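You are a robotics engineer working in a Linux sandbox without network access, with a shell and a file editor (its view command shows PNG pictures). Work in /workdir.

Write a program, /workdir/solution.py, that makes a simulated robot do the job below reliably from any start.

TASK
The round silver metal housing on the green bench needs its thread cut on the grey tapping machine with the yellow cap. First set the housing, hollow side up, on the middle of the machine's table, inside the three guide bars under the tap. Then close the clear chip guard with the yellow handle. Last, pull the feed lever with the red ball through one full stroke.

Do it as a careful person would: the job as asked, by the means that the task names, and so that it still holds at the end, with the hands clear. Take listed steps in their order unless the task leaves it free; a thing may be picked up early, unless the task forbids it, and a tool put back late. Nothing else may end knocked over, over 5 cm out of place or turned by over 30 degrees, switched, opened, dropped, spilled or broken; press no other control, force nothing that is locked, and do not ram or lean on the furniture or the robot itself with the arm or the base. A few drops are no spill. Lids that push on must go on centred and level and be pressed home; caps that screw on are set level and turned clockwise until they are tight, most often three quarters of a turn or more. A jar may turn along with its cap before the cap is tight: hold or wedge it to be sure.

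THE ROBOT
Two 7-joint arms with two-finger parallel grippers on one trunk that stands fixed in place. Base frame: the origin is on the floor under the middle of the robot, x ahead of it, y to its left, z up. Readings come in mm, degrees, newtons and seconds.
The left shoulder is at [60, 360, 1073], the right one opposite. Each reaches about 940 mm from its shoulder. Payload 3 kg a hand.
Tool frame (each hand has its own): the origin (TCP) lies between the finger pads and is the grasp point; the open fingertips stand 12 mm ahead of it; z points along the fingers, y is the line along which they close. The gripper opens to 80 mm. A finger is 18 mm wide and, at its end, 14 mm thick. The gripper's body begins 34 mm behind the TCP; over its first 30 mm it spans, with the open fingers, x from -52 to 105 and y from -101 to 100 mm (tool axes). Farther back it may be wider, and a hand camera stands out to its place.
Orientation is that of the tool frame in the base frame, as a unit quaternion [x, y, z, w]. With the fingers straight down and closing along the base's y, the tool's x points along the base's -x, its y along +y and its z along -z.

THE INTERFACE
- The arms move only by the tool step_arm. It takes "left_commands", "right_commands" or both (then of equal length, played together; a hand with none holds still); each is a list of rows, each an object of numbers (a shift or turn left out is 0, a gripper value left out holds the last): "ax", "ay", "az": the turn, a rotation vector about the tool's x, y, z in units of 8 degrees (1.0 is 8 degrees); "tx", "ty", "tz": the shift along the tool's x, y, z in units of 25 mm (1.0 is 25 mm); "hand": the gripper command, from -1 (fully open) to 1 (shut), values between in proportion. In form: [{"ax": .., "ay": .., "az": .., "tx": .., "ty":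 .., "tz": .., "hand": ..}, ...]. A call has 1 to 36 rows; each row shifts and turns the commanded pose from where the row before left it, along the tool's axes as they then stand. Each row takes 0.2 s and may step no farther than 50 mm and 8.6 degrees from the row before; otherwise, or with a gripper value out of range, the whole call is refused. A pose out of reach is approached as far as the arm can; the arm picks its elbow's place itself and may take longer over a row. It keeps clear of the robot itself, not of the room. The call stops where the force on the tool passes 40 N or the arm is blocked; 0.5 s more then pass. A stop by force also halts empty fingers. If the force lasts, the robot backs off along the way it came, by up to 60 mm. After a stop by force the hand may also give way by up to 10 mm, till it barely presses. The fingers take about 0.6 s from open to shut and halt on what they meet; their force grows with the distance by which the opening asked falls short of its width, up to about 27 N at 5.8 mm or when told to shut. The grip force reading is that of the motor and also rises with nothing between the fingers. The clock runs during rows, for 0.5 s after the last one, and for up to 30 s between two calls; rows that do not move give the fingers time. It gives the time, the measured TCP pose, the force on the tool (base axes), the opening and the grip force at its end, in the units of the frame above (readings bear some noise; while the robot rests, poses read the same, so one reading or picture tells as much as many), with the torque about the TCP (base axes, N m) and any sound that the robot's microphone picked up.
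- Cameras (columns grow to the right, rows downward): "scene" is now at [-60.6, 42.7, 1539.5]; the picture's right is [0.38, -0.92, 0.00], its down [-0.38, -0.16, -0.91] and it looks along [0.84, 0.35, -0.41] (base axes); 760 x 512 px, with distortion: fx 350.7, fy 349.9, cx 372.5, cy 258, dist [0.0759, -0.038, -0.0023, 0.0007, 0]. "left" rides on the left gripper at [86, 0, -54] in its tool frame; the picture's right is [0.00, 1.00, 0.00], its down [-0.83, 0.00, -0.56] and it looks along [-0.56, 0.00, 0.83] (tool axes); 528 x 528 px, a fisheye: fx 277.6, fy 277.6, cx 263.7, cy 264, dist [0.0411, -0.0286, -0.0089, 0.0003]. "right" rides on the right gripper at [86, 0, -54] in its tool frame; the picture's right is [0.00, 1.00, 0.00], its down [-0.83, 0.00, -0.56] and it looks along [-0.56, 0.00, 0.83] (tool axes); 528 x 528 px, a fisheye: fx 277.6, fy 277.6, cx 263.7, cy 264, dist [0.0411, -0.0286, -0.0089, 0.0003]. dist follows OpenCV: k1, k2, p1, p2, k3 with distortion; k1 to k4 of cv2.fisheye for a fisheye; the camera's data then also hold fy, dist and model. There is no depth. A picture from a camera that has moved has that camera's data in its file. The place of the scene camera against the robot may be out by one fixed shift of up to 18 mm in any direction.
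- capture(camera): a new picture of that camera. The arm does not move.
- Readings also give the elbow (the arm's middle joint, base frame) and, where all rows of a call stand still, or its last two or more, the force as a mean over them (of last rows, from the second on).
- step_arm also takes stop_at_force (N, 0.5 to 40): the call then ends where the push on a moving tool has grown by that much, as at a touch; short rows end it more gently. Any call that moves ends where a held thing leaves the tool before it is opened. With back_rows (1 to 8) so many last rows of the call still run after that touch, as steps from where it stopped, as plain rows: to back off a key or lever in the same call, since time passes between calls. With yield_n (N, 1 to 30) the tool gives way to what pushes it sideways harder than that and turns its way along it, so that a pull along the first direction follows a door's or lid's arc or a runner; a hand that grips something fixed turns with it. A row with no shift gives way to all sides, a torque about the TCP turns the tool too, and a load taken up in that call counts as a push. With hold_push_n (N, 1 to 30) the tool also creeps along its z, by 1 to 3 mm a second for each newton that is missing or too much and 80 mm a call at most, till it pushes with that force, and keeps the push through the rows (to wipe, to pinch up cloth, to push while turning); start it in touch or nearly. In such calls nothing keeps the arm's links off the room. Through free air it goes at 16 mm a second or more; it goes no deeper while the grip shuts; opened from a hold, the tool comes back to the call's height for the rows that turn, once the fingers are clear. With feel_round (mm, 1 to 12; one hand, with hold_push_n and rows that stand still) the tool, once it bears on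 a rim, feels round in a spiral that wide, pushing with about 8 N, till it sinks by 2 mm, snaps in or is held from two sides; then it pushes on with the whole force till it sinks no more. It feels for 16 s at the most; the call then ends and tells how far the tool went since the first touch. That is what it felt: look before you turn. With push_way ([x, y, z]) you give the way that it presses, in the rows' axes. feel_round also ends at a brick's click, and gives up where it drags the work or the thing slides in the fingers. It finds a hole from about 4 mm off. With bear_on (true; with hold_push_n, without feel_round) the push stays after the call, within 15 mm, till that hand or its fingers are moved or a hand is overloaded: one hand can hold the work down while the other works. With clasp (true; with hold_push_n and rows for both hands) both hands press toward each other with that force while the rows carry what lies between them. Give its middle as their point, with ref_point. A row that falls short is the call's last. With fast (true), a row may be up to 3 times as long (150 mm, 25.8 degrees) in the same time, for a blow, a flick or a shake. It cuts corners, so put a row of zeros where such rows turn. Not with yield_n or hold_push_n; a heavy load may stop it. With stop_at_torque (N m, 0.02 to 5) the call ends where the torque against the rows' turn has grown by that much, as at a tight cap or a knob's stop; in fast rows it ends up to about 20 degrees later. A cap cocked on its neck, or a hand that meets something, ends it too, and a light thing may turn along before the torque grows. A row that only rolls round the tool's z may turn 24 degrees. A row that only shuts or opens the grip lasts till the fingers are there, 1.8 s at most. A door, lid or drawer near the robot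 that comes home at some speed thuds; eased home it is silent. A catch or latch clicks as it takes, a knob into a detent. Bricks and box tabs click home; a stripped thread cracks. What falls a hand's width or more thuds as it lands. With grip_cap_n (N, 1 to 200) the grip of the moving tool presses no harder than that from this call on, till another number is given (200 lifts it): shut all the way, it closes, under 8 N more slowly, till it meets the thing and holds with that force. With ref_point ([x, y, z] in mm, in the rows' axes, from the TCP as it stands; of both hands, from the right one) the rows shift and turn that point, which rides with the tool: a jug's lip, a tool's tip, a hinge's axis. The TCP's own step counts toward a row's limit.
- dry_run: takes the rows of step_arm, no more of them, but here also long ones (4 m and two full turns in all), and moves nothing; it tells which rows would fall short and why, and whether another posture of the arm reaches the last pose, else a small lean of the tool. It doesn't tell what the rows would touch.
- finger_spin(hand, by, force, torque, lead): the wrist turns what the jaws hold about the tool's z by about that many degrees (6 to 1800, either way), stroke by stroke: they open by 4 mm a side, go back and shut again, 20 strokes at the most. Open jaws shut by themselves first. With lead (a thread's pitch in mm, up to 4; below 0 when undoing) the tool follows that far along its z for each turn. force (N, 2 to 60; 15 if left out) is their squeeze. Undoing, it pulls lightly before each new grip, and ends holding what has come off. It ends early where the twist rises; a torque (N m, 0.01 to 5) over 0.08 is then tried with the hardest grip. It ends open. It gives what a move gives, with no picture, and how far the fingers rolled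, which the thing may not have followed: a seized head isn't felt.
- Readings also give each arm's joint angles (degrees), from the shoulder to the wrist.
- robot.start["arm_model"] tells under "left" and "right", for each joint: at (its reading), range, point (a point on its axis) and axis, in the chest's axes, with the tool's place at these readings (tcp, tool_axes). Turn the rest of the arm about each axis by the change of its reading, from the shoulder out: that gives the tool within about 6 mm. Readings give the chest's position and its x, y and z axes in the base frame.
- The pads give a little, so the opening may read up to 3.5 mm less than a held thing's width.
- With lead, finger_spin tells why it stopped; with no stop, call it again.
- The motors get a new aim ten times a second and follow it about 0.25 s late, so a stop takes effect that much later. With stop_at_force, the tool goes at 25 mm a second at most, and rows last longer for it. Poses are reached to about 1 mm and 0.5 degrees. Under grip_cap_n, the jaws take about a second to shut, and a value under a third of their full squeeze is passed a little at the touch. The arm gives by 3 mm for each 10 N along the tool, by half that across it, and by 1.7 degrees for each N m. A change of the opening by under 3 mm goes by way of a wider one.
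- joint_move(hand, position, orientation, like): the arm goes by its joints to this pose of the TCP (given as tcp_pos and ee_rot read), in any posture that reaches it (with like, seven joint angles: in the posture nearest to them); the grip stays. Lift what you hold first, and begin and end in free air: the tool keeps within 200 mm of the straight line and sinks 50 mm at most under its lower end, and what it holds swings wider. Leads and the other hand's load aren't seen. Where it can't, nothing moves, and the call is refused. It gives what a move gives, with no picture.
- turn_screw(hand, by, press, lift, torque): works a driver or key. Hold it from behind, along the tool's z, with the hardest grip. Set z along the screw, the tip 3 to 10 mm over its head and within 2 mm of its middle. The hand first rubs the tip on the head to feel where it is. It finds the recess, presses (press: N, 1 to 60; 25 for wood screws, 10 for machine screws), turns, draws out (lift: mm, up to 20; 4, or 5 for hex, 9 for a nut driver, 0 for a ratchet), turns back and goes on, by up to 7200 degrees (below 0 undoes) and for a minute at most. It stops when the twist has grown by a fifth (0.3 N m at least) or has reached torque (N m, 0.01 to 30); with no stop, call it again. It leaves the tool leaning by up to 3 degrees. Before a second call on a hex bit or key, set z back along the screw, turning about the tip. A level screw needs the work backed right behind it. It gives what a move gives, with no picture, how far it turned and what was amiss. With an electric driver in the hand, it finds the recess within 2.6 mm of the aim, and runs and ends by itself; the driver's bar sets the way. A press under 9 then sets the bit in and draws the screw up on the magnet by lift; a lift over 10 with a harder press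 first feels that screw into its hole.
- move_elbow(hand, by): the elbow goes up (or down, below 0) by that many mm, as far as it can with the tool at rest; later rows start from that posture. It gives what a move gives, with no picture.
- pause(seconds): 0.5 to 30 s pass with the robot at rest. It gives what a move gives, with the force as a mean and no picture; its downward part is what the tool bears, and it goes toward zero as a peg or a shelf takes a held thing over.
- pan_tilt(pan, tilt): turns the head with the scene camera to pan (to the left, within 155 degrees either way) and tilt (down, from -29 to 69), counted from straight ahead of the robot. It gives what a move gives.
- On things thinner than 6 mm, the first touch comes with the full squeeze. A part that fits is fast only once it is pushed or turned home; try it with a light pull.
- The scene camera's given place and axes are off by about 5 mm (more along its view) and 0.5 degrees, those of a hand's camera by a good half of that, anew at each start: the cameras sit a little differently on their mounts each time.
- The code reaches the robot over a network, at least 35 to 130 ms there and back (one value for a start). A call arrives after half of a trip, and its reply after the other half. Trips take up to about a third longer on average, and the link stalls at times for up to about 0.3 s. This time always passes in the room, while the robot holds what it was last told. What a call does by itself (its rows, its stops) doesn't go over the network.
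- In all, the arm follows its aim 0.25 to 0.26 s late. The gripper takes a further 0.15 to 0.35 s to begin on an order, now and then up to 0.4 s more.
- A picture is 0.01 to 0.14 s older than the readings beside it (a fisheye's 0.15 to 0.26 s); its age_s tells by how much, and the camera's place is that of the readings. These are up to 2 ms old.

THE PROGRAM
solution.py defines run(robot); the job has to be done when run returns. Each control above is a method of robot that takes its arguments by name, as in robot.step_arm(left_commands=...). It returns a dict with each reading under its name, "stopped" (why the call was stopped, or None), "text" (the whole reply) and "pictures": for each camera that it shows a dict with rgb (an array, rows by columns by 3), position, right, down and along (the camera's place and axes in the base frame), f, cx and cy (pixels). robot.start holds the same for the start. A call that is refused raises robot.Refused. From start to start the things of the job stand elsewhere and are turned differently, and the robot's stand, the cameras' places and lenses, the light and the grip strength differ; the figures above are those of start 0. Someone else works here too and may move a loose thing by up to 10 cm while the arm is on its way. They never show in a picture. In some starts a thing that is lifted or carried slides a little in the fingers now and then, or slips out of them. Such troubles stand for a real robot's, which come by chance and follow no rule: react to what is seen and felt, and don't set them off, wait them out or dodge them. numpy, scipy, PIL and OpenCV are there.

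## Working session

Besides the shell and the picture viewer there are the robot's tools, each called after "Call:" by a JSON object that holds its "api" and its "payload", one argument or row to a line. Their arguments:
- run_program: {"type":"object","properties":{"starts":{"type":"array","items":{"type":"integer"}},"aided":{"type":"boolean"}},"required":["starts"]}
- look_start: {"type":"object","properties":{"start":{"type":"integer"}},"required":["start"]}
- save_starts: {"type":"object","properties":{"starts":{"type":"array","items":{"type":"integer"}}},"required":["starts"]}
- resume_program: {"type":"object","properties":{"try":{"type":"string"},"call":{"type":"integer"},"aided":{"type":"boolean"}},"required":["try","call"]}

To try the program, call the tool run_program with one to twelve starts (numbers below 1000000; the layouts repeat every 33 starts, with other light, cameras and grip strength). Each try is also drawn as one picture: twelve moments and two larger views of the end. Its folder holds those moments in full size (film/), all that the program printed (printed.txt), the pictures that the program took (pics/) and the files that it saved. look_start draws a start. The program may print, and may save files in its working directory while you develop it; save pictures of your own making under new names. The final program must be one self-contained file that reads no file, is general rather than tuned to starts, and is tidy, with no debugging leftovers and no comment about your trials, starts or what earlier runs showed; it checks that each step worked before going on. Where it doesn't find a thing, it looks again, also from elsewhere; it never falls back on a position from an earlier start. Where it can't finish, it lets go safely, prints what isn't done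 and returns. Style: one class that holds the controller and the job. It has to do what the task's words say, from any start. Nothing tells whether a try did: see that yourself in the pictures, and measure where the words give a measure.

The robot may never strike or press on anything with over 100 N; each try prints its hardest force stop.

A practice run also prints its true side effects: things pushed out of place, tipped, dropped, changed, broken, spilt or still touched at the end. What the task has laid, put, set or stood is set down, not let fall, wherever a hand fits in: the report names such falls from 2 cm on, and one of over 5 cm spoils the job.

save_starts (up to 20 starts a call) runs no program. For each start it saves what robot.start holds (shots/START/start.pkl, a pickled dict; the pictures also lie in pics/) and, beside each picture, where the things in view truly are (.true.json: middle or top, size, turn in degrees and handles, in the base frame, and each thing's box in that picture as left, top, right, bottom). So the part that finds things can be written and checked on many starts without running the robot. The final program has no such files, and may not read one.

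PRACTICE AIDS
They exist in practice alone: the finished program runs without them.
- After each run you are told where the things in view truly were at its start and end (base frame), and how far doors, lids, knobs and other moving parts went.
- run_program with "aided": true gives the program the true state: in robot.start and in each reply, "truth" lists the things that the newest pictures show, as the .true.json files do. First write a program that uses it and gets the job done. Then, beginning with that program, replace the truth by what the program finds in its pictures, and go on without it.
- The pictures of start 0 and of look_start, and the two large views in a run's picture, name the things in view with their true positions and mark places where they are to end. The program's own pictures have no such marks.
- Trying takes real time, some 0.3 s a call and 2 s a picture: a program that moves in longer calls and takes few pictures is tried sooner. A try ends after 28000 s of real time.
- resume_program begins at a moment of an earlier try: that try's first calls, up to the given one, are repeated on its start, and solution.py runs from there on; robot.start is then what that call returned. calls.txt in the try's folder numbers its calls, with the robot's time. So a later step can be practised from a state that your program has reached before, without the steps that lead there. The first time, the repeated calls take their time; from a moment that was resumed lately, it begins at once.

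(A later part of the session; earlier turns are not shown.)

View /workdir/pics/h.png

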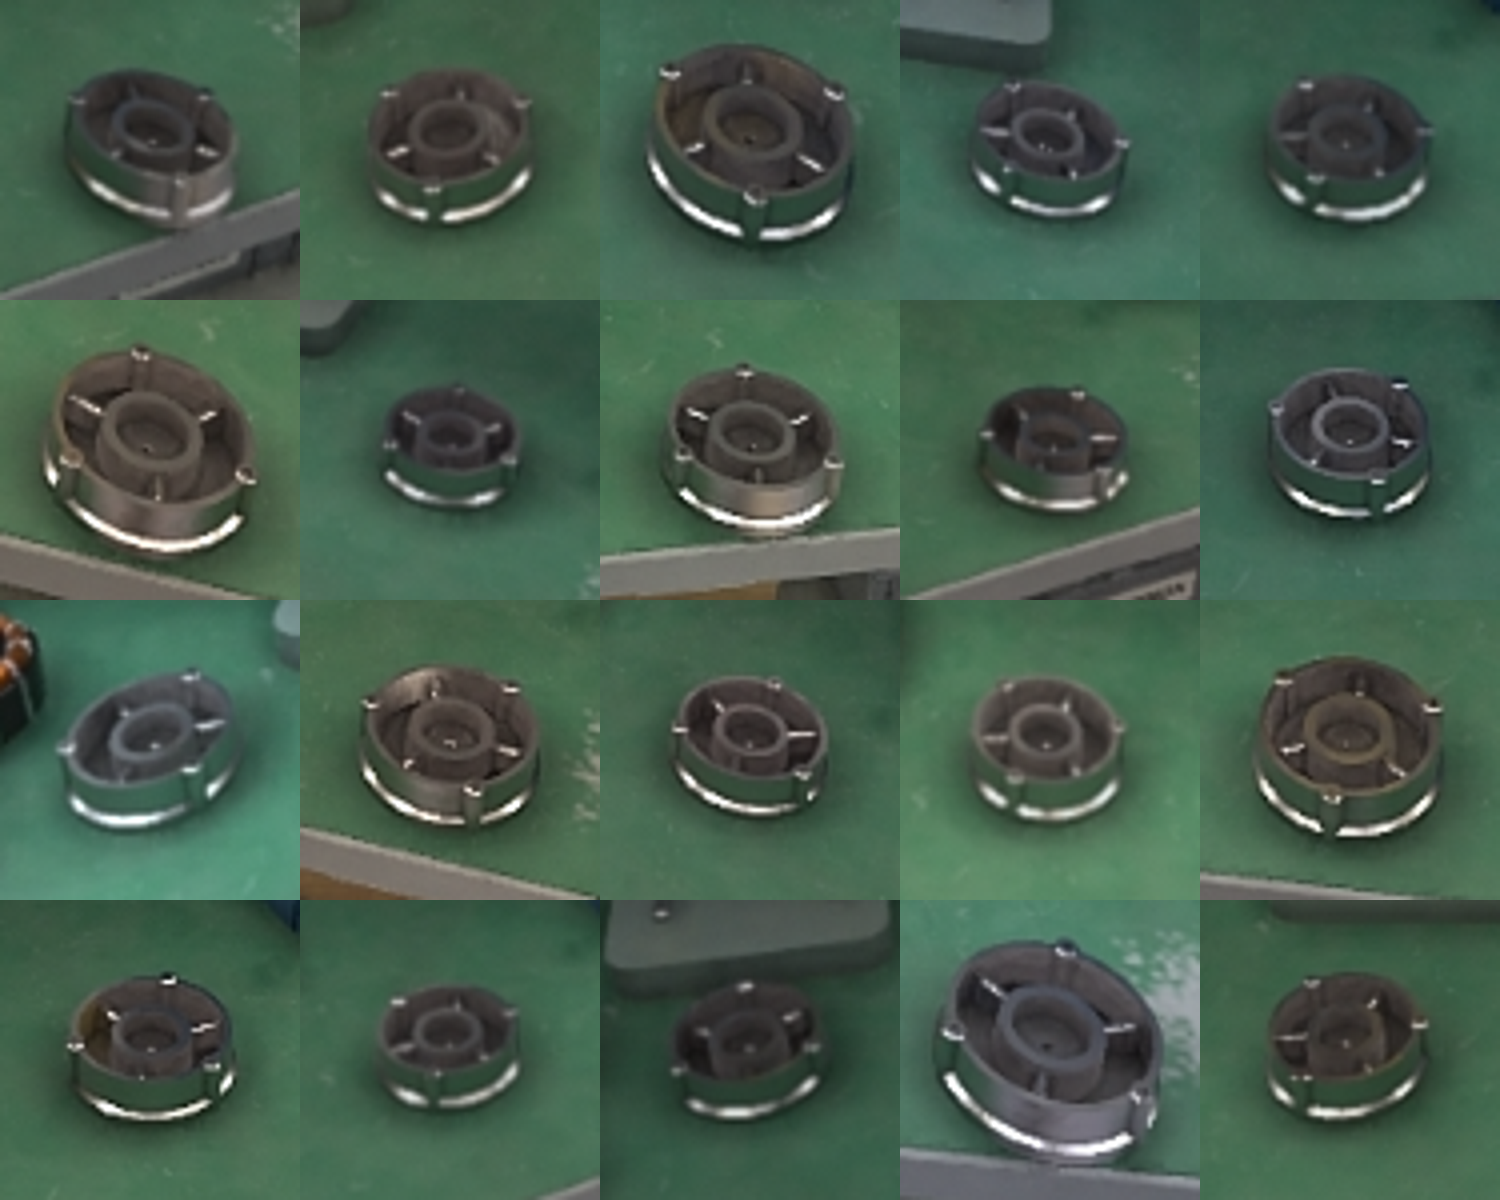

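```bash
cd /workdir; cat > dev/lib0.py <<'E'
import numpy as np, pickle
from scipy.spatial.transform import Rotation as Rot
np.set_printoptions(precision=1,suppress=True,linewidth=150)
def unit(v):
    v=np.asarray(v,float);return v/np.linalg.norm(v)
def frame(z,xh):
    z=unit(z);x=unit(np.asarray(xh,float)-z*np.dot(z,xh));return np.column_stack([x,np.cross(z,x),z])
class C:
    def __init__(s,robot):
        s.r=robot;s.last=robot.start;s.truth={};s.upd(robot.start);s.n=0
    def upd(s,o):
        s.last=o
        for t in o.get('truth',[]) or []: s.truth[t['name']]=t
        return o
    def pose(s,h):
        return np.array(s.last[h+'_tcp_pos']),Rot.from_quat(s.last[h+'_ee_rot']).as_matrix()
    def rows(s,h,wps,mm=40,deg=8,hand=None):
        p,R=s.pose(h);rows=[]
        for p1,R1 in wps:
            rv=Rot.from_matrix(R.T@R1).as_rotvec()
            n=max(1,int(np.ceil(max(np.linalg.norm(p1-p)/mm,np.degrees(np.linalg.norm(rv))/deg))))
            d=(p1-p)/n
            for i in range(n):
                t=R.T@d/25;a=np.degrees(rv/n)/8
                r=dict(tx=t[0],ty=t[1],tz=t[2],ax=a[0],ay=a[1],az=a[2]);r={k:float(v) for k,v in r.items()}
                if hand is not None:r['hand']=hand
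                rows.append(r);R=R@Rot.from_rotvec(rv/n).as_matrix()
            p=p1;R=R1
        return rows
    def path(s,h,wps,mm=40,deg=8,hand=None,**kw):
        rows=s.rows(h,[(np.array(a,float),b) for a,b in wps],mm,deg,hand)
        for i in range(0,len(rows),36):
            o=s.upd(s.r.step_arm(**{h+'_commands':rows[i:i+36]},**kw))
            if o['stopped']: print('STOP',o['stopped']);break
        s.rep(h,wps[-1]);return o
    def rep(s,h,w):
        p,R=s.pose(h);o=s.last
        print(h,p,'err',p-w[0],round(np.degrees(Rot.from_matrix(R.T@w[1]).magnitude()),1),'q',o[h+'_joint angles'],'F',o[h+'_ft_force'],o[h+'_ft_torque'],'w',o[h+'_grip_width'],o[h+'_gripper_force'])
    def go(s,h,p,R,**kw): return s.path(h,[(p,R)],**kw)
    def jm(s,h,p,R,like=None):
        kw={} if like is None else dict(like=[float(x) for x in like])
        o=s.upd(s.r.joint_move(hand=h,position=[float(x) for x in p],orientation=[float(x) for x in Rot.from_matrix(R).as_quat()],**kw));s.rep(h,(p,R));return o
    def grip(s,h,w,n=1,**kw):
        o=s.upd(s.r.step_arm(**{h+'_commands':[dict(hand=1-w/40)]*n},**kw));print('grip',o[h+'_grip_width'],o[h+'_gripper_force'],o[h+'_ft_force']);return o
    def snap(s,cam,name):
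        o=s.upd(s.r.capture(camera=cam));pickle.dump(o,open(name+'.pkl','wb'));return o['pictures'][cam]
    def mach(s):
        t=s.truth['tapping machine table'];a=np.radians(t['yaw'])
        return np.array(t['top']),Rot.from_rotvec([0,0,a]).as_matrix()
E
cat dev/lib0.py > solution.py; cat >> solution.py <<'E'
def run(robot):
    c=C(robot);h='right'
    o,M=c.mach();H=np.array(c.truth['bare bearing housing']['centre'])
    D=frame([0,0,-1],[-1,0,0])
    r=c.go(h,H+[0,0,250],D);print(r['text'],list(r['pictures']))
    R=frame([-0.56,0,-0.83],[-1,0,0])
    def cam(pos,R): return np.array(pos,float)-R@np.array([86,0,-54])
    c.go(h,H+[0,0,130],D);c.snap(h,'h1')
    c.go(h,H+[0,0,60],D);c.snap(h,'h2')
    R=frame([-0.4,0,-0.9],[-1,0,0])
    c.go(h,cam(H+[0,0,170],R),R);c.snap(h,'h3')
    c.go(h,H+[0,0,200],D)
    R=frame([0.5,0,-0.86],[-1,0,0])
    c.go(h,o+M@[260,0,150],R);c.snap(h,'m1')
    c.go(h,o+M@[200,0,60],R);c.snap(h,'m2')
    R=frame(M@[-0.35,-0.35,-0.86],M@[1,1,0])
    c.go(h,o+M@[200,170,100],R);c.snap(h,'m3')
    c.go(h,o+M@[200,170,300],R);c.snap(h,'m4')
    R=frame(M@[-0.2,-0.55,-0.8],M@[0.4,1,0])
    c.go(h,o+M@[150,170,260],R);c.snap(h,'m5')
    R=frame(M@[-0.6,0,-0.8],M@[1,0,0])
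    c.go(h,o+M@[300,100,350],R)
    c.go(h,o+M@[280,0,380],R);c.snap(h,'m6')
    c.snap('scene','s1')
E
```

```text
(no output)
```

Call:
{"api": "run_program", "payload": {
  "starts": [4],
  "aided": true
}}

```text
start 4: the program crashed; ended at 5 s after 3 calls; force stops 0; side effects: none; picture: runs/002_start4/film.png
truly, at the start (base frame, mm): bare bearing housing middle [611.0, -292.0, 820.0], turned 48.0 degrees; tapping machine table top [875.0, -50.0, 835.0], turned -180.0 degrees; tapping machine chip guard middle [756.0, -50.0, 1083.0], turned to 100.0 degrees (shut 0.0, open 100.0); tapping machine feed lever middle [876.0, -120.0, 1227.0], turned to -0.0 degrees (shut 0.0, open 100.0)
truly, at the end (base frame, mm): bare bearing housing middle [611.0, -292.0, 820.0], turned 48.0 degrees; tapping machine table top [875.0, -50.0, 835.0], turned -180.0 degrees; tapping machine chip guard middle [756.0, -50.0, 1083.0], turned to 100.0 degrees (shut 0.0, open 100.0); tapping machine feed lever middle [876.0, -120.0, 1227.0], turned to -0.0 degrees (shut 0.0, open 100.0); blow-off cabinet power switch middle [752.0, -555.0, 1138.0], turned to 0.0 degrees (shut 0.0, open 90.0); tapping machine tap middle [875.0, -50.0, 983.0], turned to 0.0 degrees (shut 0.0, open 360.0); tapping machine quill middle [875.0, -50.0, 1075.0], slid to -0.0 (shut 0.0, open 85.0); blow-off cabinet door middle [753.0, -647.0, 951.0], turned to 0.0 degrees (shut 0.0, open 105.0)
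truly, parts that move: tapping machine chip guard turns from 0 (shut) to 100 (open) degrees: 100 at the start, 100 to 100 on the way, 100 at the end; tapping machine feed lever turns from 0 (shut) to 100 (open) degrees: -0 at the start, -0 to -0 on the way, -0 at the end; blow-off cabinet power switch turns from 0 (shut) to 90 (open) degrees: 0 at the start, 0 to 0 on the way, 0 at the end; tapping machine quill slides from 0 (shut) to 85 (open) mm: -0 at the start, -0 to -0 on the way, -0 at the end; tapping machine tap turns from 0 (shut) to 360 (open) degrees: 0 at the start, 0 to 0 on the way, 0 at the end; blow-off cabinet door turns from 0 (shut) to 105 (open) degrees: 0 at the start, 0 to 0 on the way, 0 at the end
right [ 611.9 -291.7 1073.1] err [0.9 0.3 3.1] 0.2 q [11.2, 1.5, -4.2, 116.4, 0.2, 62.3, 6.8] F [-0.4, -0.1, -0.2] [-0.02, -0.02, 0.0] w 80.2 0.1
time_s: 3.1
left_tcp_pos: [393.0, 117.4, 1400.7]
left_ee_rot: [0.0, 1.0, 0.0, 0.0]
left_ft_force: [0.5, 0.2, 0.1]
left_ft_torque: [-0.02, -0.05, -0.03]
left_grip_width: 80.1
left_gripper_force: 0.0
left_joint angles: [23.2, -16.5, 9.5, 86.3, 2.8, 109.9, 33.3]
left_elbow: [44.5, 348.6, 1399.7]
right_tcp_pos: [611.9, -291.7, 1073.1]
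right_ee_rot: [-0.001, 1.0, 0.0, -0.001]
right_ft_force: [-0.4, -0.1, -0.2]
right_ft_torque: [-0.02, -0.02, 0.0]
right_grip_width: 80.2
right_gripper_force: 0.1
right_joint angles: [11.2, 1.5, -4.2, 116.4, 0.2, 62.3, 6.8]
right_elbow: [150.3, -344.5, 1387.9]
right joints allow a turn about the tool's z of: [110.0, -210.0]
chest position: [-0.0, 0.0, 1073.0]
chest axes: [[1.0, 0.0, 0.0002], [0.0, 1.0, 0.0], [-0.0002, 0.0, 1.0]]
head pan, tilt: [-10.1, 33.7] []
right [ 608.5 -290.9  946.5] err [-2.5  1.1 -3.5] 0.0 q [10.9, 10.2, -3.8, 125.3, 1.0, 44.5, 6.5] F [-0.3, 0.3, 0.0] [0.02, -0.01, 0.01] w 80.2 0.1
Traceback (most recent call last):
  File "solution.py", line 58, in run
    c.go(h,H+[0,0,60],D);c.snap(h,'h2')
    ~~~~^^^^^^^^^^^^^^^^
  File "solution.py", line 39, in go
    def go(s,h,p,R,**kw): return s.path(h,[(p,R)],**kw)
                                 ~~~~~~^^^^^^^^^^^^^^^^
  File "solution.py", line 31, in path
    rows=s.rows(h,[(np.array(a,float),b) for a,b in wps],mm,deg,hand)
  File "solution.py", line 18, in rows
    p,R=s.pose(h);rows=[]
        ~~~~~~^^^
  File "solution.py", line 16, in pose
    return np.array(s.last[h+'_tcp_pos']),Rot.from_quat(s.last[h+'_ee_rot']).as_matrix()
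                    ~~~~~~^^^^^^^^^^^^^^
KeyError: 'right_tcp_pos'
```

```bash
cd /workdir; python3 - <<'E'
s=open('dev/lib0.py').read()
s=s.replace("s.last=robot.start;s.truth={}","s.last={};s.cmd={};s.truth={}").replace("        s.last=o\n","        s.last.update(o)\n")
s=s.replace("p,R=s.pose(h);rows=[]","p,R=s.cmd.get(h) or s.pose(h);rows=[]")
s=s.replace("""            if o['stopped']: print('STOP',o['stopped']);break
""","""            s.cmd[h]=(np.array(wps[-1][0],float),wps[-1][1])
            if o['stopped']: print('STOP',o['stopped']);s.cmd[h]=None;break
""")
s=s.replace("**kw));s.rep(h,(p,R));return o","**kw));s.cmd[h]=(np.array(p,float),R);s.rep(h,(p,R));return o")
s=s.replace("        o=s.upd(s.r.capture(camera=cam));pickle.dump(o,open(name+'.pkl','wb'))","        s.upd(s.r.pause(seconds=0.5));o=s.upd(s.r.capture(camera=cam));pickle.dump(s.last,open(name+'.pkl','wb'))")
old=open('solution.py').read()
open('dev/lib0.py','w').write(s)
open('solution.py','w').write(s+old[old.index('def run'):])
E
```

```text
(no output)
```

Call:
{"api": "run_program", "payload": {
  "starts": [4],
  "aided": true
}}

```text
start 4: the program ran to its end; ended at 34 s after 32 calls; force stops 0; side effects: none; picture: runs/003_start4/film.png
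truly, at the start (base frame, mm): bare bearing housing middle [611.0, -292.0, 820.0], turned 48.0 degrees; tapping machine table top [875.0, -50.0, 835.0], turned -180.0 degrees; tapping machine chip guard middle [756.0, -50.0, 1083.0], turned to 100.0 degrees (shut 0.0, open 100.0); tapping machine feed lever middle [876.0, -120.0, 1227.0], turned to -0.0 degrees (shut 0.0, open 100.0)
truly, at the end (base frame, mm): bare bearing housing middle [611.0, -292.0, 820.0], turned 48.0 degrees; tapping machine table top [875.0, -50.0, 835.0], turned -180.0 degrees; tapping machine chip guard middle [756.0, -50.0, 1083.0], turned to 100.0 degrees (shut 0.0, open 100.0); tapping machine feed lever middle [876.0, -120.0, 1227.0], turned to -0.0 degrees (shut 0.0, open 100.0); tapping machine power switch middle [832.0, 113.0, 1107.0], turned to 90.0 degrees (shut 0.0, open 90.0); tapping machine quill middle [875.0, -50.0, 1075.0], slid to -0.0 (shut 0.0, open 85.0); tapping machine tap middle [875.0, -50.0, 983.0], turned to 0.0 degrees (shut 0.0, open 360.0)
truly, parts that move: tapping machine chip guard turns from 0 (shut) to 100 (open) degrees: 100 at the start, 100 to 100 on the way, 100 at the end; tapping machine feed lever turns from 0 (shut) to 100 (open) degrees: -0 at the start, -0 to -0 on the way, -0 at the end; blow-off cabinet power switch turns from 0 (shut) to 90 (open) degrees: 0 at the start, 0 to 0 on the way, 0 at the end; tapping machine quill slides from 0 (shut) to 85 (open) mm: -0 at the start, -0 to -0 on the way, -0 at the end; tapping machine tap turns from 0 (shut) to 360 (open) degrees: 0 at the start, 0 to 0 on the way, 0 at the end; blow-off cabinet door turns from 0 (shut) to 105 (open) degrees: 0 at the start, 0 to 0 on the way, 0 at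 the end; tapping machine power switch turns from 0 (shut) to 90 (open) degrees: 90 at the start, 90 to 90 on the way, 90 at the end
 [-0.4, 0.0, -0.1] [-0.03, -0.02, 0.0] w 80.2 0.1
time_s: 3.1
left_tcp_pos: [392.9, 117.5, 1400.7]
left_ee_rot: [0.0, 1.0, 0.0, 0.0]
left_ft_force: [0.5, 0.2, 0.0]
left_ft_torque: [-0.02, -0.05, -0.03]
left_grip_width: 80.1
left_gripper_force: 0.0
left_joint angles: [23.2, -16.5, 9.5, 86.3, 2.8, 109.9, 33.3]
left_elbow: [44.5, 348.6, 1399.7]
right_tcp_pos: [611.5, -291.6, 1073.0]
right_ee_rot: [-0.001, 1.0, 0.0, -0.001]
right_ft_force: [-0.4, 0.0, -0.1]
right_ft_torque: [-0.03, -0.02, 0.0]
right_grip_width: 80.2
right_gripper_force: 0.1
right_joint angles: [11.2, 1.5, -4.2, 116.5, 0.2, 62.2, 6.8]
right_elbow: [150.3, -344.5, 1387.9]
right joints allow a turn about the tool's z of: [110.0, -210.0]
chest position: [-0.1, 0.1, 1073.0]
chest axes: [[1.0, 0.0, 0.0003], [0.0, 1.0, -0.0001], [-0.0003, 0.0001, 1.0]]
head pan, tilt: [-10.1, 33.7] []
right [ 610.2 -290.4  947.2] err [-0.8  1.6 -2.8] 0.0 q [10.9, 10.3, -3.8, 125.0, 1.0, 44.8, 6.5] F [-0.1, 0.3, -0.7] [0.02, 0.01, 0.01] w 80.2 0.1
right [ 611.9 -290.3  881. ] err [0.9 1.7 1. ] 0.0 q [10.6, 17.8, -3.4, 125.9, 1.8, 36.3, 5.9] F [-0.6, -0.7, 0.1] [0.02, 0.02, 0.01] w 80.2 0.1
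right [ 667.2 -293.   906.3] err [-0.5 -1.   0.6] 0.2 q [7.7, 35.7, -2.7, 89.0, 3.8, 79.1, 3.5] F [-0.4, -0.1, 0.1] [0.0, -0.02, 0.0] w 80.2 0.0
right [ 611.5 -292.4 1018. ] err [ 0.5 -0.4 -2. ] 0.2 q [10.0, 4.7, -3.1, 120.9, 0.2, 54.6, 6.8] F [0.3, 0.6, -0.2] [0.05, -0.03, -0.02] w 80.2 0.0
right [613.9 -53.  986.2] err [-1.1 -3.   1.2] 0.3 q [29.5, 12.4, -0.8, 123.6, -39.3, 21.9, 62.8] F [-0.8, -0.7, -0.7] [0.01, 0.0, -0.01] w 80.2 0.1
right [674.5 -50.4 893.2] err [-0.5 -0.4 -1.8] 0.4 q [29.4, 30.2, -4.5, 111.6, -43.4, 15.2, 66.1] F [0.0, 0.6, 0.2] [-0.02, -0.01, 0.01] w 80.2 0.0
right [ 674.9 -220.4  934.7] err [-0.1 -0.4 -0.3] 0.3 q [-47.1, 33.3, 56.6, 125.4, -27.1, 13.9, -20.9] F [0.3, -0.3, -0.7] [-0.02, 0.03, 0.03] w 80.2 0.1
right [ 675.8 -218.7 1136.2] err [0.8 1.3 1.2] 0.2 q [-74.4, 24.7, 91.3, 116.5, -13.8, 38.6, -24.9] F [-0.4, 0.4, 0.1] [0.01, -0.03, 0.02] w 80.2 0.0
right [ 725.5 -218.6 1096.7] err [0.5 1.4 1.7] 0.5 q [-58.1, 45.1, 79.5, 102.7, -17.7, 47.3, -49.2] F [-0.6, 1.0, -0.5] [-0.07, -0.04, -0.07] w 80.2 0.0
right [ 574.5 -151.7 1184.7] err [-0.5 -1.7 -0.3] 0.3 q [-118.8, 20.4, 146.0, 130.5, -43.9, 39.3, 53.5] F [-0.1, 1.0, -0.6] [-0.01, -0.01, -0.01] w 80.2 0.1
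right [ 594.1  -53.4 1213. ] err [-0.9 -3.4 -2. ] 0.2 q [-103.6, 8.3, 139.1, 115.2, -36.9, 45.1, 55.0] F [0.6, 0.1, 0.3] [0.03, 0.0, 0.03] w 80.2 0.1
```

```bash
cd /workdir; ls runs/003_start4 runs/003_start4/pics runs/003_start4/film; cat runs/003_start4/calls.txt | head; python3 - <<'E'
import pickle, numpy as np
from PIL import Image
d='runs/003_start4/'
M=Image.new('RGB',(1584,1584))
for i,n in enumerate(['h1','h2','h3','m1','m2','m3','m4','m5','m6']):
    o=pickle.load(open(d+n+'.pkl','rb'))
    M.paste(Image.fromarray(o['pictures']['right']['rgb']),((i%3)*528,(i//3)*528))
M.save('pics/a.png')
for t in o['truth']: print(t)
E
```

```text
runs/003_start4:
calls.txt
film
film.png
h1.pkl
h2.pkl
h3.pkl
m1.pkl
m2.pkl
m3.pkl
m4.pkl
m5.pkl
m6.pkl
pics
printed.txt
s1.pkl
solution.py

runs/003_start4/film:
00_0s.png
01_6s.png
02_6s.png
03_13s.png
04_18s.png
05_18s.png
06_24s.png
07_24s.png
08_30s.png
09_33s.png
10_33s.png
11_34s.png

runs/003_start4/pics:
000_left.json
000_left.png
000_right.json
000_right.png
000_scene.json
000_scene.png
005_right.json
005_right.png
008_right.json
008_right.png
011_right.json
011_right.png
016_right.json
016_right.png
020_right.json
020_right.png
023_right.json
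023_right.png
027_right.json
027_right.png
030_right.json
030_right.png
035_right.json
035_right.png
037_scene.json
037_scene.png
1 3.1 s step_arm
2 4.5 s step_arm
3 5.6 s pause
4 5.7 s capture
5 6.8 s step_arm
6 7.9 s pause
7 7.9 s capture
8 9.2 s step_arm
9 10.3 s pause
10 10.4 s capture
{'name': 'bare bearing housing', 'centre': [611.0, -292.0, 820.0], 'size': [114.0, 114.0, 40.0], 'yaw': 48.0, 'tilt': 0, 'foot_top_z': [800.0, 840.0]}
{'name': 'tapping machine table', 'top': [875.0, -50.0, 835.0], 'size': [126.0, 126.0], 'yaw': -180.0}
{'name': 'tapping machine chip guard', 'centre': [756.0, -50.0, 1083.0], 'handles': [[735.0, -50.0, 1111.0]], 'moves': 'turns', 'axis': [0.0, 1.0, 0.0], 'pivot': [813.0, -50.0, 1065.0], 'now': 100.0, 'shut_open': [0.0, 100.0]}
{'name': 'tapping machine feed lever', 'centre': [876.0, -120.0, 1227.0], 'handles': [[856.0, -120.0, 1304.0]], 'moves': 'turns', 'axis': [0.0, -1.0, 0.0], 'pivot': [905.0, -120.0, 1120.0], 'now': -0.0, 'shut_open': [0.0, 100.0]}
{'name': 'tapping machine power switch', 'centre': [832.0, 113.0, 1107.0], 'handles': [[825.0, 113.0, 1107.0]], 'moves': 'turns', 'axis': [1.0, 0.0, 0.0], 'pivot': [845.0, 113.0, 1107.0], 'now': 90.0, 'shut_open': [0.0, 90.0]}
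{'name': 'tapping machine quill', 'centre': [875.0, -50.0, 1075.0], 'moves': 'slides', 'axis': [0.0, 0.0, -1.0], 'now': -0.0, 'shut_open': [0.0, 85.0]}
{'name': 'tapping machine tap', 'centre': [875.0, -50.0, 983.0], 'moves': 'turns', 'axis': [0.0, 0.0, -1.0], 'pivot': [875.0, -50.0, 970.0], 'now': 0.0, 'shut_open': [0.0, 360.0]}
```

View /workdir/pics/a.png

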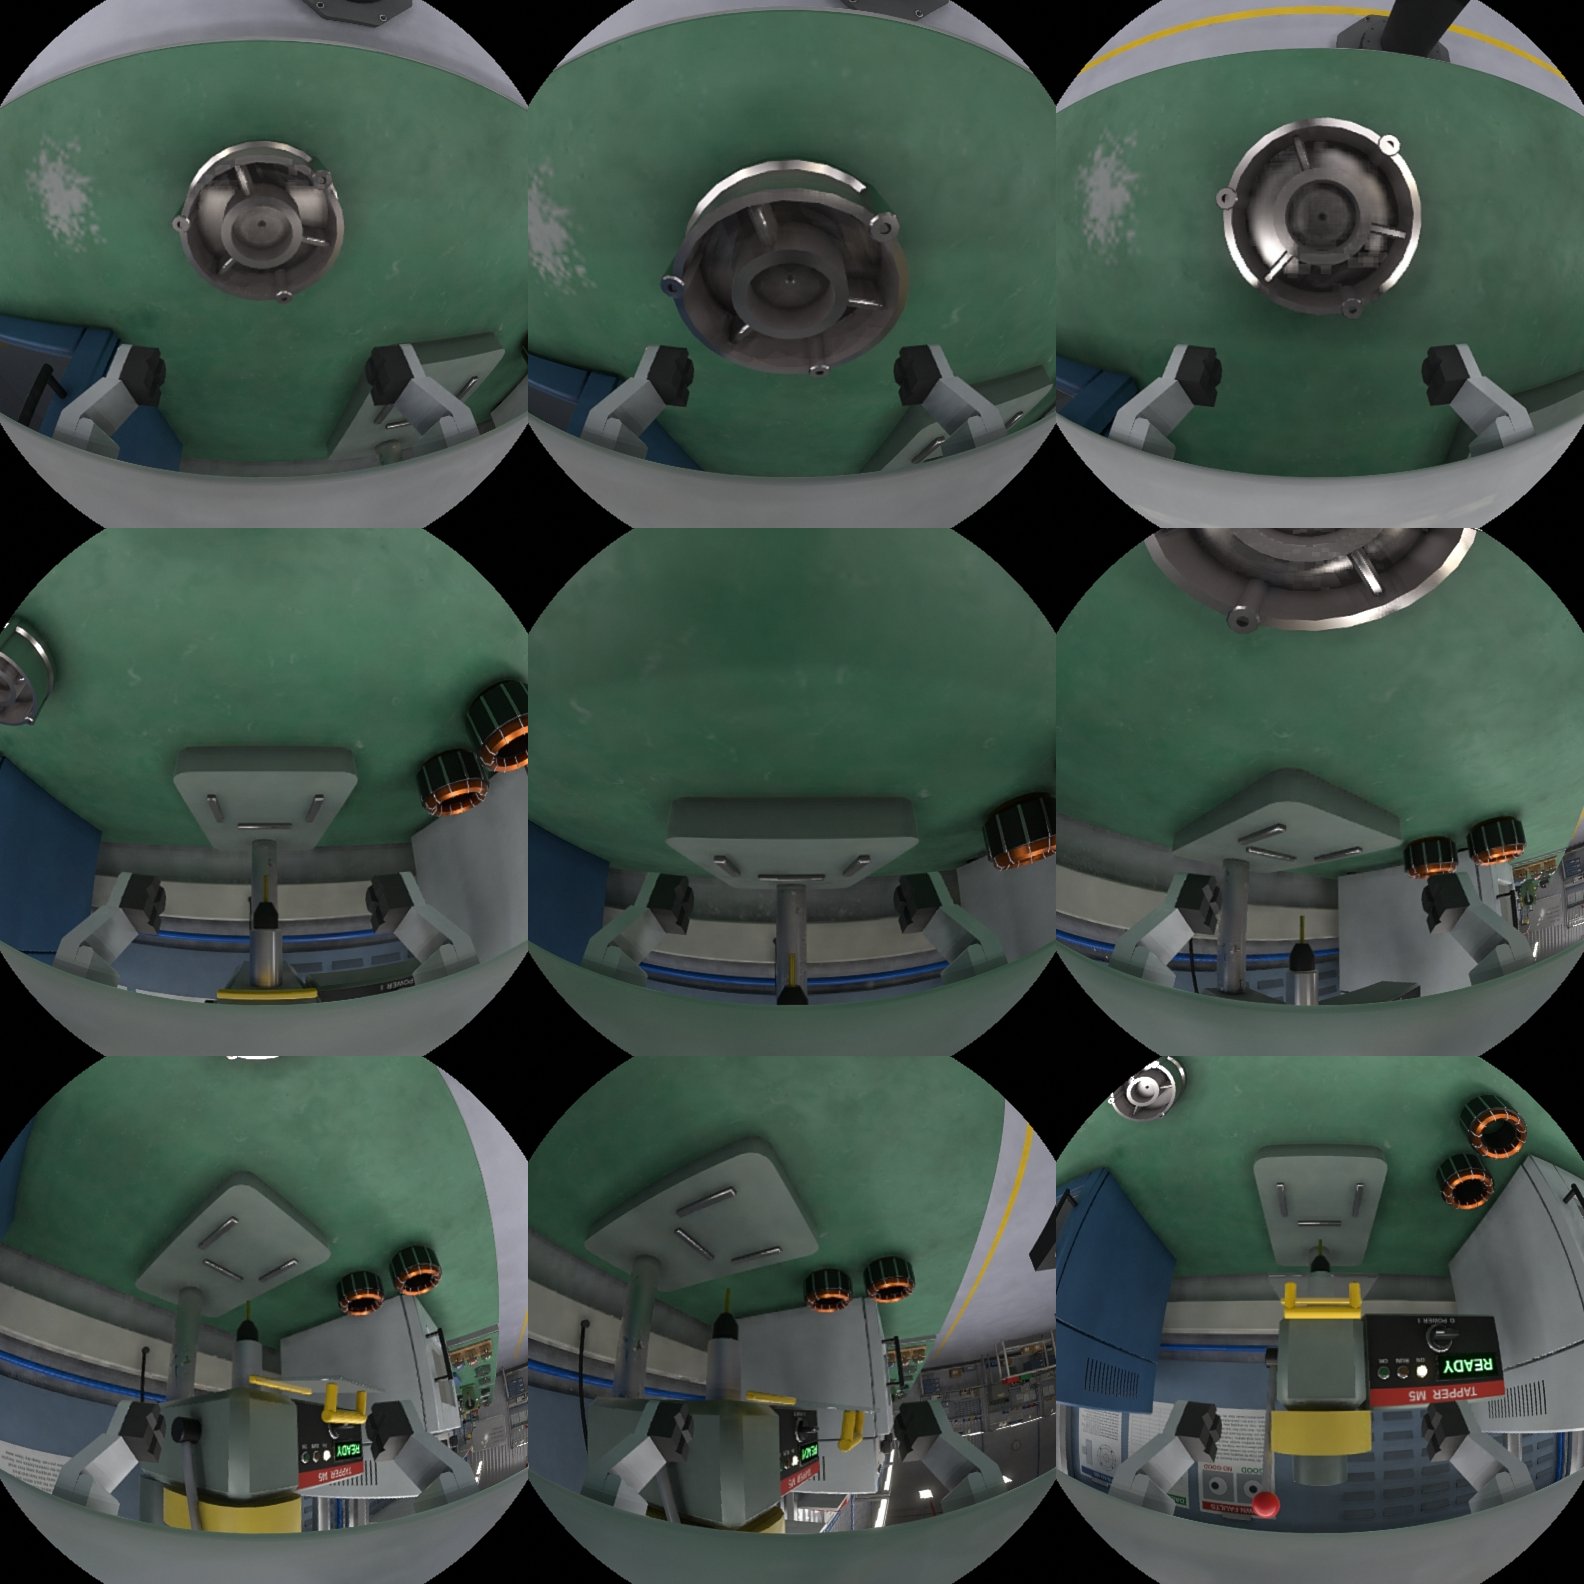

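```bash
cd /workdir; cat > dev/cam.py <<'E'
import numpy as np, cv2, pickle
from PIL import Image, ImageDraw
def project(pic,P):
    P=np.asarray(P,float);d=P-pic['position']
    x,y,z=d@pic['right'],d@pic['down'],d@pic['along'];k=pic['dist']
    if pic['model']=='fisheye':
        r=np.hypot(x,y)+1e-9;t=np.arctan2(r,z);t2=t*t
        s=t*(1+t2*(k[0]+t2*(k[1]+t2*(k[2]+t2*k[3]))))/r
        u,v=x*s,y*s;ok=t<1.15
    else:
        zz=np.maximum(z,1e-6);a,b=x/zz,y/zz;r2=a*a+b*b;g=1+r2*(k[0]+r2*(k[1]+r2*k[4]))
        u=a*g+2*k[2]*a*b+k[3]*(r2+2*a*a);v=b*g+k[2]*(r2+2*b*b)+2*k[3]*a*b;ok=(z>0)&(r2<2.2)
    return np.where(ok,u*pic['f']+pic['cx'],-1e4),np.where(ok,v*pic['fy']+pic['cy'],-1e4)
def ray(pic,u,v):
    K=np.array([[pic['f'],0,pic['cx']],[0,pic['fy'],pic['cy']],[0,0,1]]);p=np.array([[[u,v]]],float)
    q=(cv2.fisheye.undistortPoints(p,K,np.array(pic['dist'])) if pic['model']=='fisheye' else cv2.undistortPoints(p,K,np.array(pic['dist'])))[0,0]
    d=q[0]*pic['right']+q[1]*pic['down']+pic['along'];return d/np.linalg.norm(d)
def ortho(pic,o,ex,ey,xr,yr,s,grid=0):
    xs=np.arange(xr[0],xr[1],1/s);ys=np.arange(yr[1],yr[0],-1/s)
    P=np.asarray(o,float)+xs[None,:,None]*np.asarray(ex,float)+ys[:,None,None]*np.asarray(ey,float)
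    u,v=project(pic,P);im=cv2.remap(pic['rgb'],u.astype('f4'),v.astype('f4'),cv2.INTER_CUBIC)
    im=Image.fromarray(im)
    if grid:
        d=ImageDraw.Draw(im)
        for x in range(-2000,2000,grid):
            for y in range(-2000,2000,grid):
                if xr[0]<=x<=xr[1] and yr[0]<=y<=yr[1]:
                    a,b=(x-xr[0])*s,(yr[1]-y)*s;d.rectangle((a-1,b-1,a,b),fill='cyan' if x and y else 'red')
            if xr[0]<=x<=xr[1]: d.text(((x-xr[0])*s-5,0),str(x),fill='yellow')
            if yr[0]<=x<=yr[1]: d.text((0,(yr[1]-x)*s-5),str(x),fill='yellow')
    return im
def sheet(ims,n,name):
    w=max(i.size[0] for i in ims);h=max(i.size[1] for i in ims)
    M=Image.new('RGB',(w*n,h*((len(ims)+n-1)//n)))
    for i,im in enumerate(ims):M.paste(im,((i%n)*w,(i//n)*h))
    M.save('/workdir/pics/'+name+'.png')
E
python3 - <<'E'
import sys;sys.path.insert(0,'dev')
from cam import *
d='runs/003_start4/'
L=lambda n,c='right':pickle.load(open(d+n+'.pkl','rb'))['pictures'][c]
H=[611,-292,840];T=[875,-50,835]
br=lambda im:im.point(lambda v:255*(v/255)**0.7)
ims=[br(ortho(L(n),H,[1,0,0],[0,1,0],(-70,70),(-70,70),3.6,10)) for n in ('h1','h2','h3')]
ims+=[br(ortho(L(n),T,[-1,0,0],[0,-1,0],(-200,140),(-170,170),1.5,20)) for n in ('m1','m5','m6')]
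ims+=[br(ortho(L(n),T,[-1,0,0],[0,0,1],(-200,220),(80,500),1.2,20)) for n in ('m4','m5')]
ims+=[br(ortho(L('m6'),np.array(T)+[-62,0,0],[0,-1,0],[0,0,1],(-240,180),(80,500),1.2,20))]
sheet(ims,3,'a')
E
```

```text
(no output)
```

View /workdir/pics/a.png

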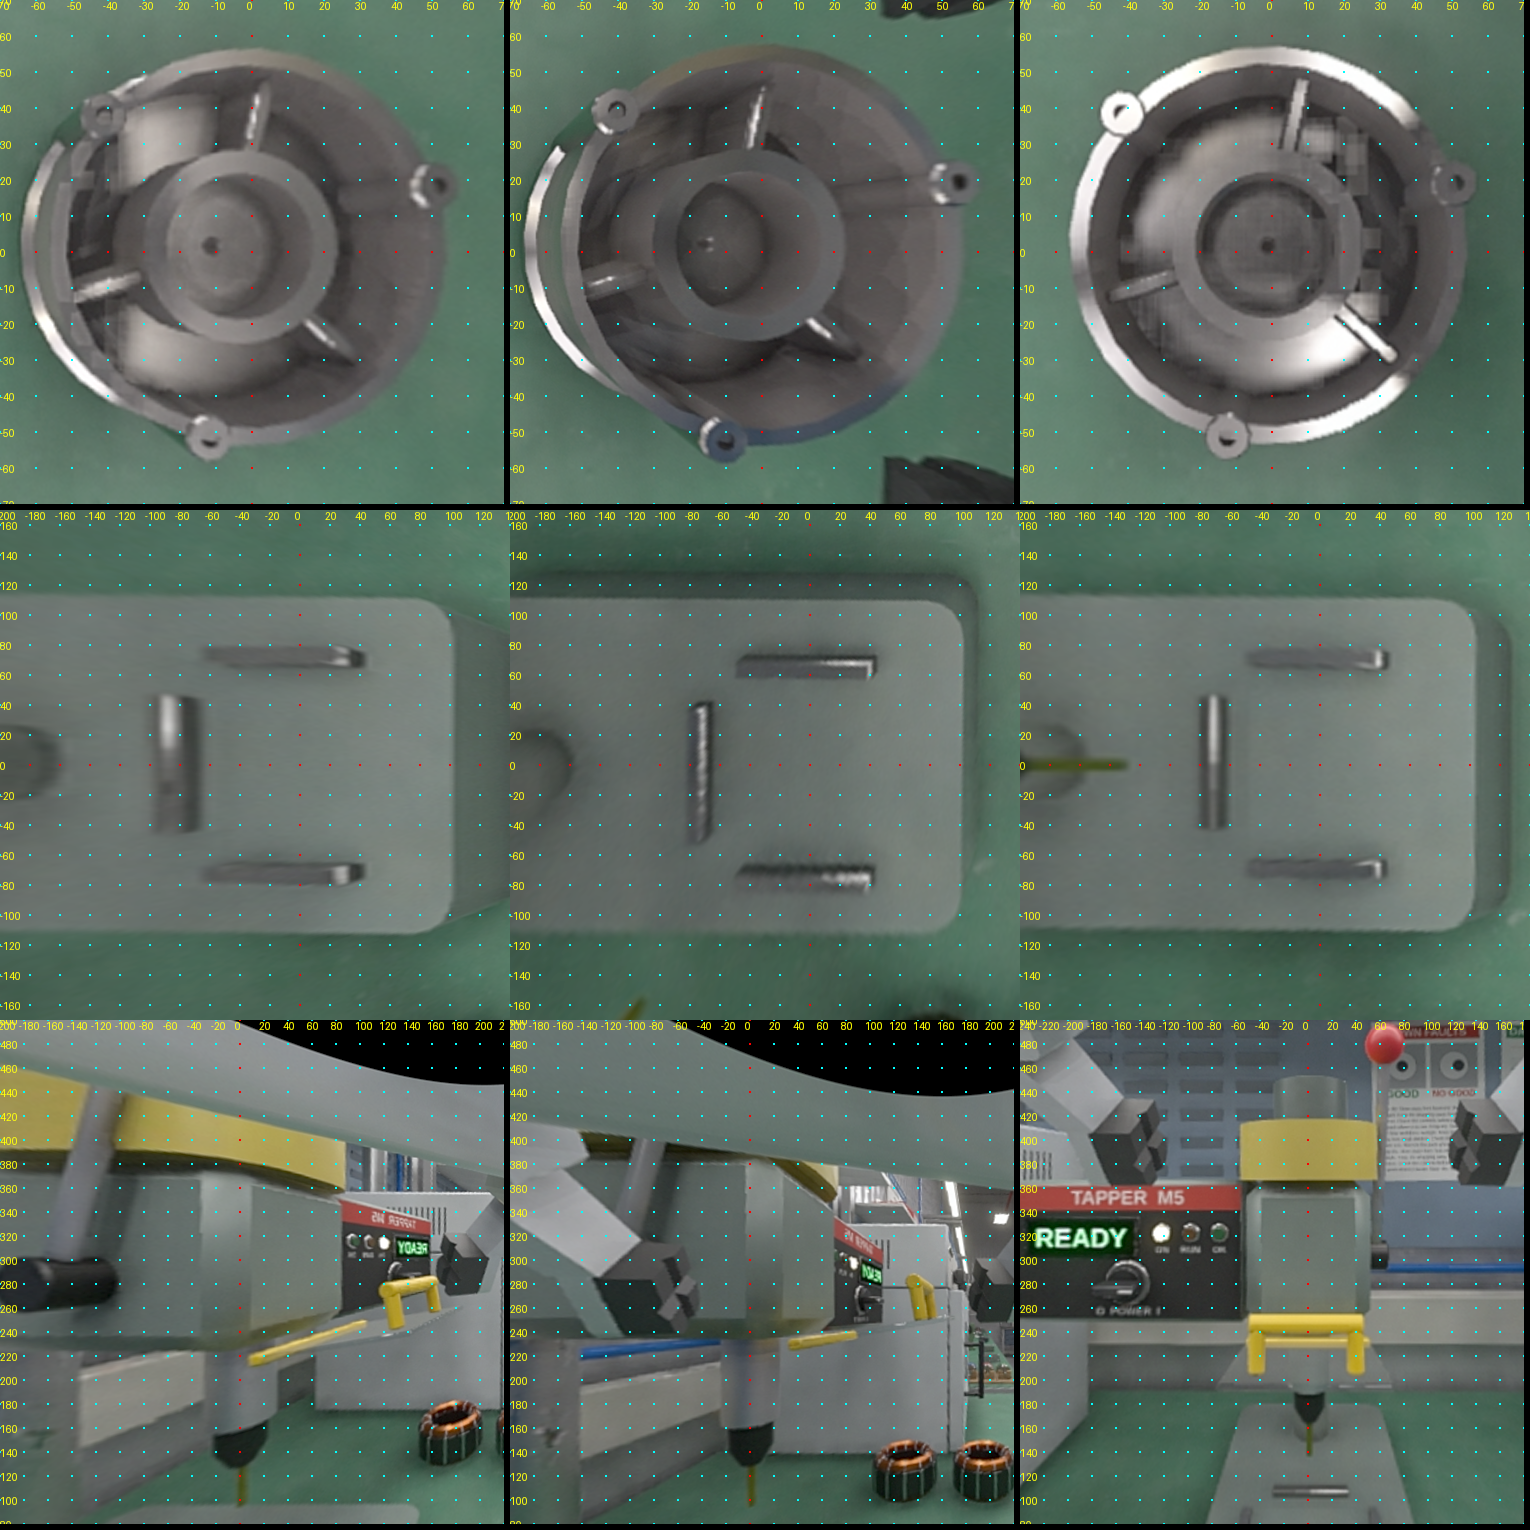

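```bash
cd /workdir; cat >> dev/lib0.py <<'E'
def tool(head,tilt,roll=0):
    h,t=np.radians([head,tilt])
    R=frame([np.sin(t)*np.cos(h),np.sin(t)*np.sin(h),-np.cos(t)],[np.cos(t)*np.cos(h),np.cos(t)*np.sin(h),np.sin(t)])
    return R@Rot.from_rotvec([0,0,np.radians(roll)]).as_matrix()
E
cat dev/lib0.py > solution.py; cat >> solution.py <<'E'
def run(robot):
    c=C(robot);h='right'
    o,M=c.mach();H=np.array(c.truth['bare bearing housing']['centre'])
    D=frame([0,0,-1],[-1,0,0])
    # side view of the hand
    c.jm(h,[450,-100,1330],tool(90,0,0),like=[20,-10,0,90,0,100,-80]);c.snap('scene','s1')
    c.jm(h,[450,-100,1300],tool(90,60,0));c.snap('scene','s2')
    # body extents against the bench
    for tilt in (35,55,65):
        R=tool(15,tilt)
        c.jm(h,[640,-140,1000],R,like=[15,20,0,110,0,20,-165])
        c.grip(h,0)
        c.go(h,[640,-140,800+{35:40,55:60,65:75}[tilt]],R)
        r=c.go(h,[640,-140,805],R,mm=5,stop_at_force=4);print(r['text'][-600:] if tilt==35 else '')
        c.snap('scene','t%d'%tilt)
        c.go(h,[640,-140,1000],R)
    R=tool(19,30);az=np.radians(289);G=H+52.5*np.array([np.cos(az),np.sin(az),0]);G[2]=831
    c.jm(h,G+[0,0,120],R,like=[15,20,0,110,0,20,-165])
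    c.grip(h,24);c.snap(h,'g0')
    r=robot.dry_run(right_commands=c.rows(h,[(G,R),(G+[0,0,50],R),(o+[0,-50,40],R),(o+[100,-50,40],R)],mm=200,deg=90));print({k:v for k,v in r.items() if k!='pictures'})
    c.go(h,G+[0,0,30],R);c.snap(h,'g1')
    c.go(h,G,R,mm=5,stop_at_force=4);c.snap(h,'g2')
    c.grip(h,0);c.snap(h,'g3');print(c.last['right_ft_force'],c.last['right_ft_torque'])
    c.go(h,G+[0,0,50],R,mm=10);c.snap(h,'g4');print(c.last['right_ft_force'],c.last['right_ft_torque'],c.truth['bare bearing housing'])
    c.snap('scene','s3')
    robot.pause(seconds=5);c.snap(h,'g5');print(c.last['right_ft_force'],c.last['right_ft_torque'],c.truth['bare bearing housing'])
E
```

```text
(no output)
```

Call:
{"api": "run_program", "payload": {
  "starts": [4],
  "aided": true
}}

```text
start 4: the program ran to its end; ended at 79 s after 49 calls; force stops 0; side effects: none; picture: runs/004_start4/film.png
truly, at the start (base frame, mm): bare bearing housing middle [611.0, -292.0, 820.0], turned 48.0 degrees; tapping machine table top [875.0, -50.0, 835.0], turned -180.0 degrees; tapping machine chip guard middle [756.0, -50.0, 1083.0], turned to 100.0 degrees (shut 0.0, open 100.0); tapping machine feed lever middle [876.0, -120.0, 1227.0], turned to -0.0 degrees (shut 0.0, open 100.0)
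truly, at the end (base frame, mm): bare bearing housing middle [617.0, -298.0, 820.0], turned 41.0 degrees; tapping machine table top [875.0, -50.0, 835.0], turned -180.0 degrees; tapping machine chip guard middle [754.0, -50.0, 1071.0], turned to 87.9 degrees (shut 0.0, open 100.0); tapping machine feed lever middle [876.0, -120.0, 1227.0], turned to -0.0 degrees (shut 0.0, open 100.0); blow-off cabinet door middle [753.0, -647.0, 951.0], turned to 0.0 degrees (shut 0.0, open 105.0); blow-off cabinet power switch middle [752.0, -555.0, 1138.0], turned to 0.0 degrees (shut 0.0, open 90.0); tapping machine tap middle [875.0, -50.0, 983.0], turned to 0.0 degrees (shut 0.0, open 360.0); tapping machine quill middle [875.0, -50.0, 1075.0], slid to -0.0 (shut 0.0, open 85.0)
truly, parts that move: tapping machine chip guard turns from 0 (shut) to 100 (open) degrees: 100 at the start, 87.9 to 100 on the way, 87.9 at the end; tapping machine feed lever turns from 0 (shut) to 100 (open) degrees: -0 at the start, -0 to -0 on the way, -0 at the end; tapping machine tap turns from 0 (shut) to 360 (open) degrees: 0 at the start, 0 to 0 on the way, 0 at the end; tapping machine quill slides from 0 (shut) to 85 (open) mm: -0 at the start, -0 to -0 on the way, -0 at the end; tapping machine power switch turns from 0 (shut) to 90 (open) degrees: 90 at the start, 90 to 90 on the way, 90 at the end; blow-off cabinet power switch turns from 0 (shut) to 90 (open) degrees: 0 at the start, 0 to 0 on the way, 0 at the end; blow-off cabinet door turns from 0 (shut) to 105 (open) degrees: 0 at the start, 0 to 0 on the way, 0 at the end
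'size': [114.0, 114.0, 40.0], 'yaw': 48.0, 'tilt': 0, 'foot_top_z': [800.0, 840.0]}, {'name': 'tapping machine table', 'top': [875.0, -50.0, 835.0], 'size': [126.0, 126.0], 'yaw': -180.0}, {'name': 'tapping machine chip guard', 'centre': [754.0, -50.0, 1071.0], 'handles': [[727.0, -50.0, 1094.0]], 'moves': 'turns', 'axis': [0.0, 1.0, 0.0], 'pivot': [813.0, -50.0, 1065.0], 'now': 87.9, 'shut_open': [0.0, 100.0]}, {'name': 'tapping machine feed lever', 'centre': [876.0, -120.0, 1227.0], 'handles': [[856.0, -120.0, 1304.0]], 'moves': 'turns', 'axis': [0.0, -1.0, 0.0], 'pivot': [905.0, -120.0, 1120.0], 'now': -0.0, 'shut_open': [0.0, 100.0]}, {'name': 'blow-off cabinet power switch', 'centre': [752.0, -555.0, 1138.0], 'handles': [[745.0, -555.0, 1138.0]], 'moves': 'turns', 'axis': [1.0, 0.0, 0.0], 'pivot': [765.0, -555.0, 1138.0], 'now': 0.0, 'shut_open': [0.0, 90.0]}, {'name': 'blow-off cabinet door', 'centre': [753.0, -647.0, 951.0], 'handles': [[709.0, -485.0, 951.0]], 'moves': 'turns', 'axis': [0.0, 0.0, 1.0], 'pivot': [745.0, -840.0, 804.0], 'now': 0.0, 'shut_open': [0.0, 105.0]}, {'name': 'tapping machine tap', 'centre': [875.0, -50.0, 983.0], 'moves': 'turns', 'axis': [0.0, 0.0, -1.0], 'pivot': [875.0, -50.0, 970.0], 'now': 0.0, 'shut_open': [0.0, 360.0]}, {'name': 'tapping machine quill', 'centre': [875.0, -50.0, 1075.0], 'moves': 'slides', 'axis': [0.0, 0.0, -1.0], 'now': -0.0, 'shut_open': [0.0, 85.0]}]}
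right [ 629.3 -339.   861.9] err [1.2 2.6 0.9] 0.2 q [-29.5, 24.5, 25.7, 139.0, -19.2, -8.6, -187.7] F [-0.2, 0.5, -0.1] [-0.07, 0.01, -0.02] w 23.9 0.1
STOP stopped in row 6 (right hand): the force on the tool changed by as much as was asked; the commanded pose now lies on the row's line, as far along as the tool got
right [ 628.6 -341.   835.2] err [0.5 0.6 4.2] 0.3 q [-24.7, 28.1, 20.5, 138.0, -19.3, -11.9, -188.0] F [-0.4, 0.5, 1.8] [0.01, 0.02, 0.02] w 23.9 0.7
grip 3.6 23.1 [-1.2, 0.7, 1.4]
[-1.1, -0.3, 2.6] [0.03, 0.09, 0.04]
right [ 626.5 -343.1  879.5] err [-1.6 -1.5 -1.5] 0.1 q [-35.0, 22.1, 30.5, 140.0, -22.1, -6.7, -185.5] F [-0.7, 0.9, 0.6] [0.02, 0.01, -0.02] w 0.0 17.7
[-0.4, 0.2, 0.0] [-0.01, 0.01, 0.0] {'name': 'bare bearing housing', 'centre': [617.0, -298.0, 820.0], 'size': [114.0, 114.0, 40.0], 'yaw': 41.0, 'tilt': 0, 'foot_top_z': [800.0, 840.0]}
[-1.1, -0.6, 0.0] [0.03, 0.0, 0.0] {'name': 'bare bearing housing', 'centre': [617.0, -298.0, 820.0], 'size': [114.0, 114.0, 40.0], 'yaw': 41.0, 'tilt': 0, 'foot_top_z': [800.0, 840.0]}
```

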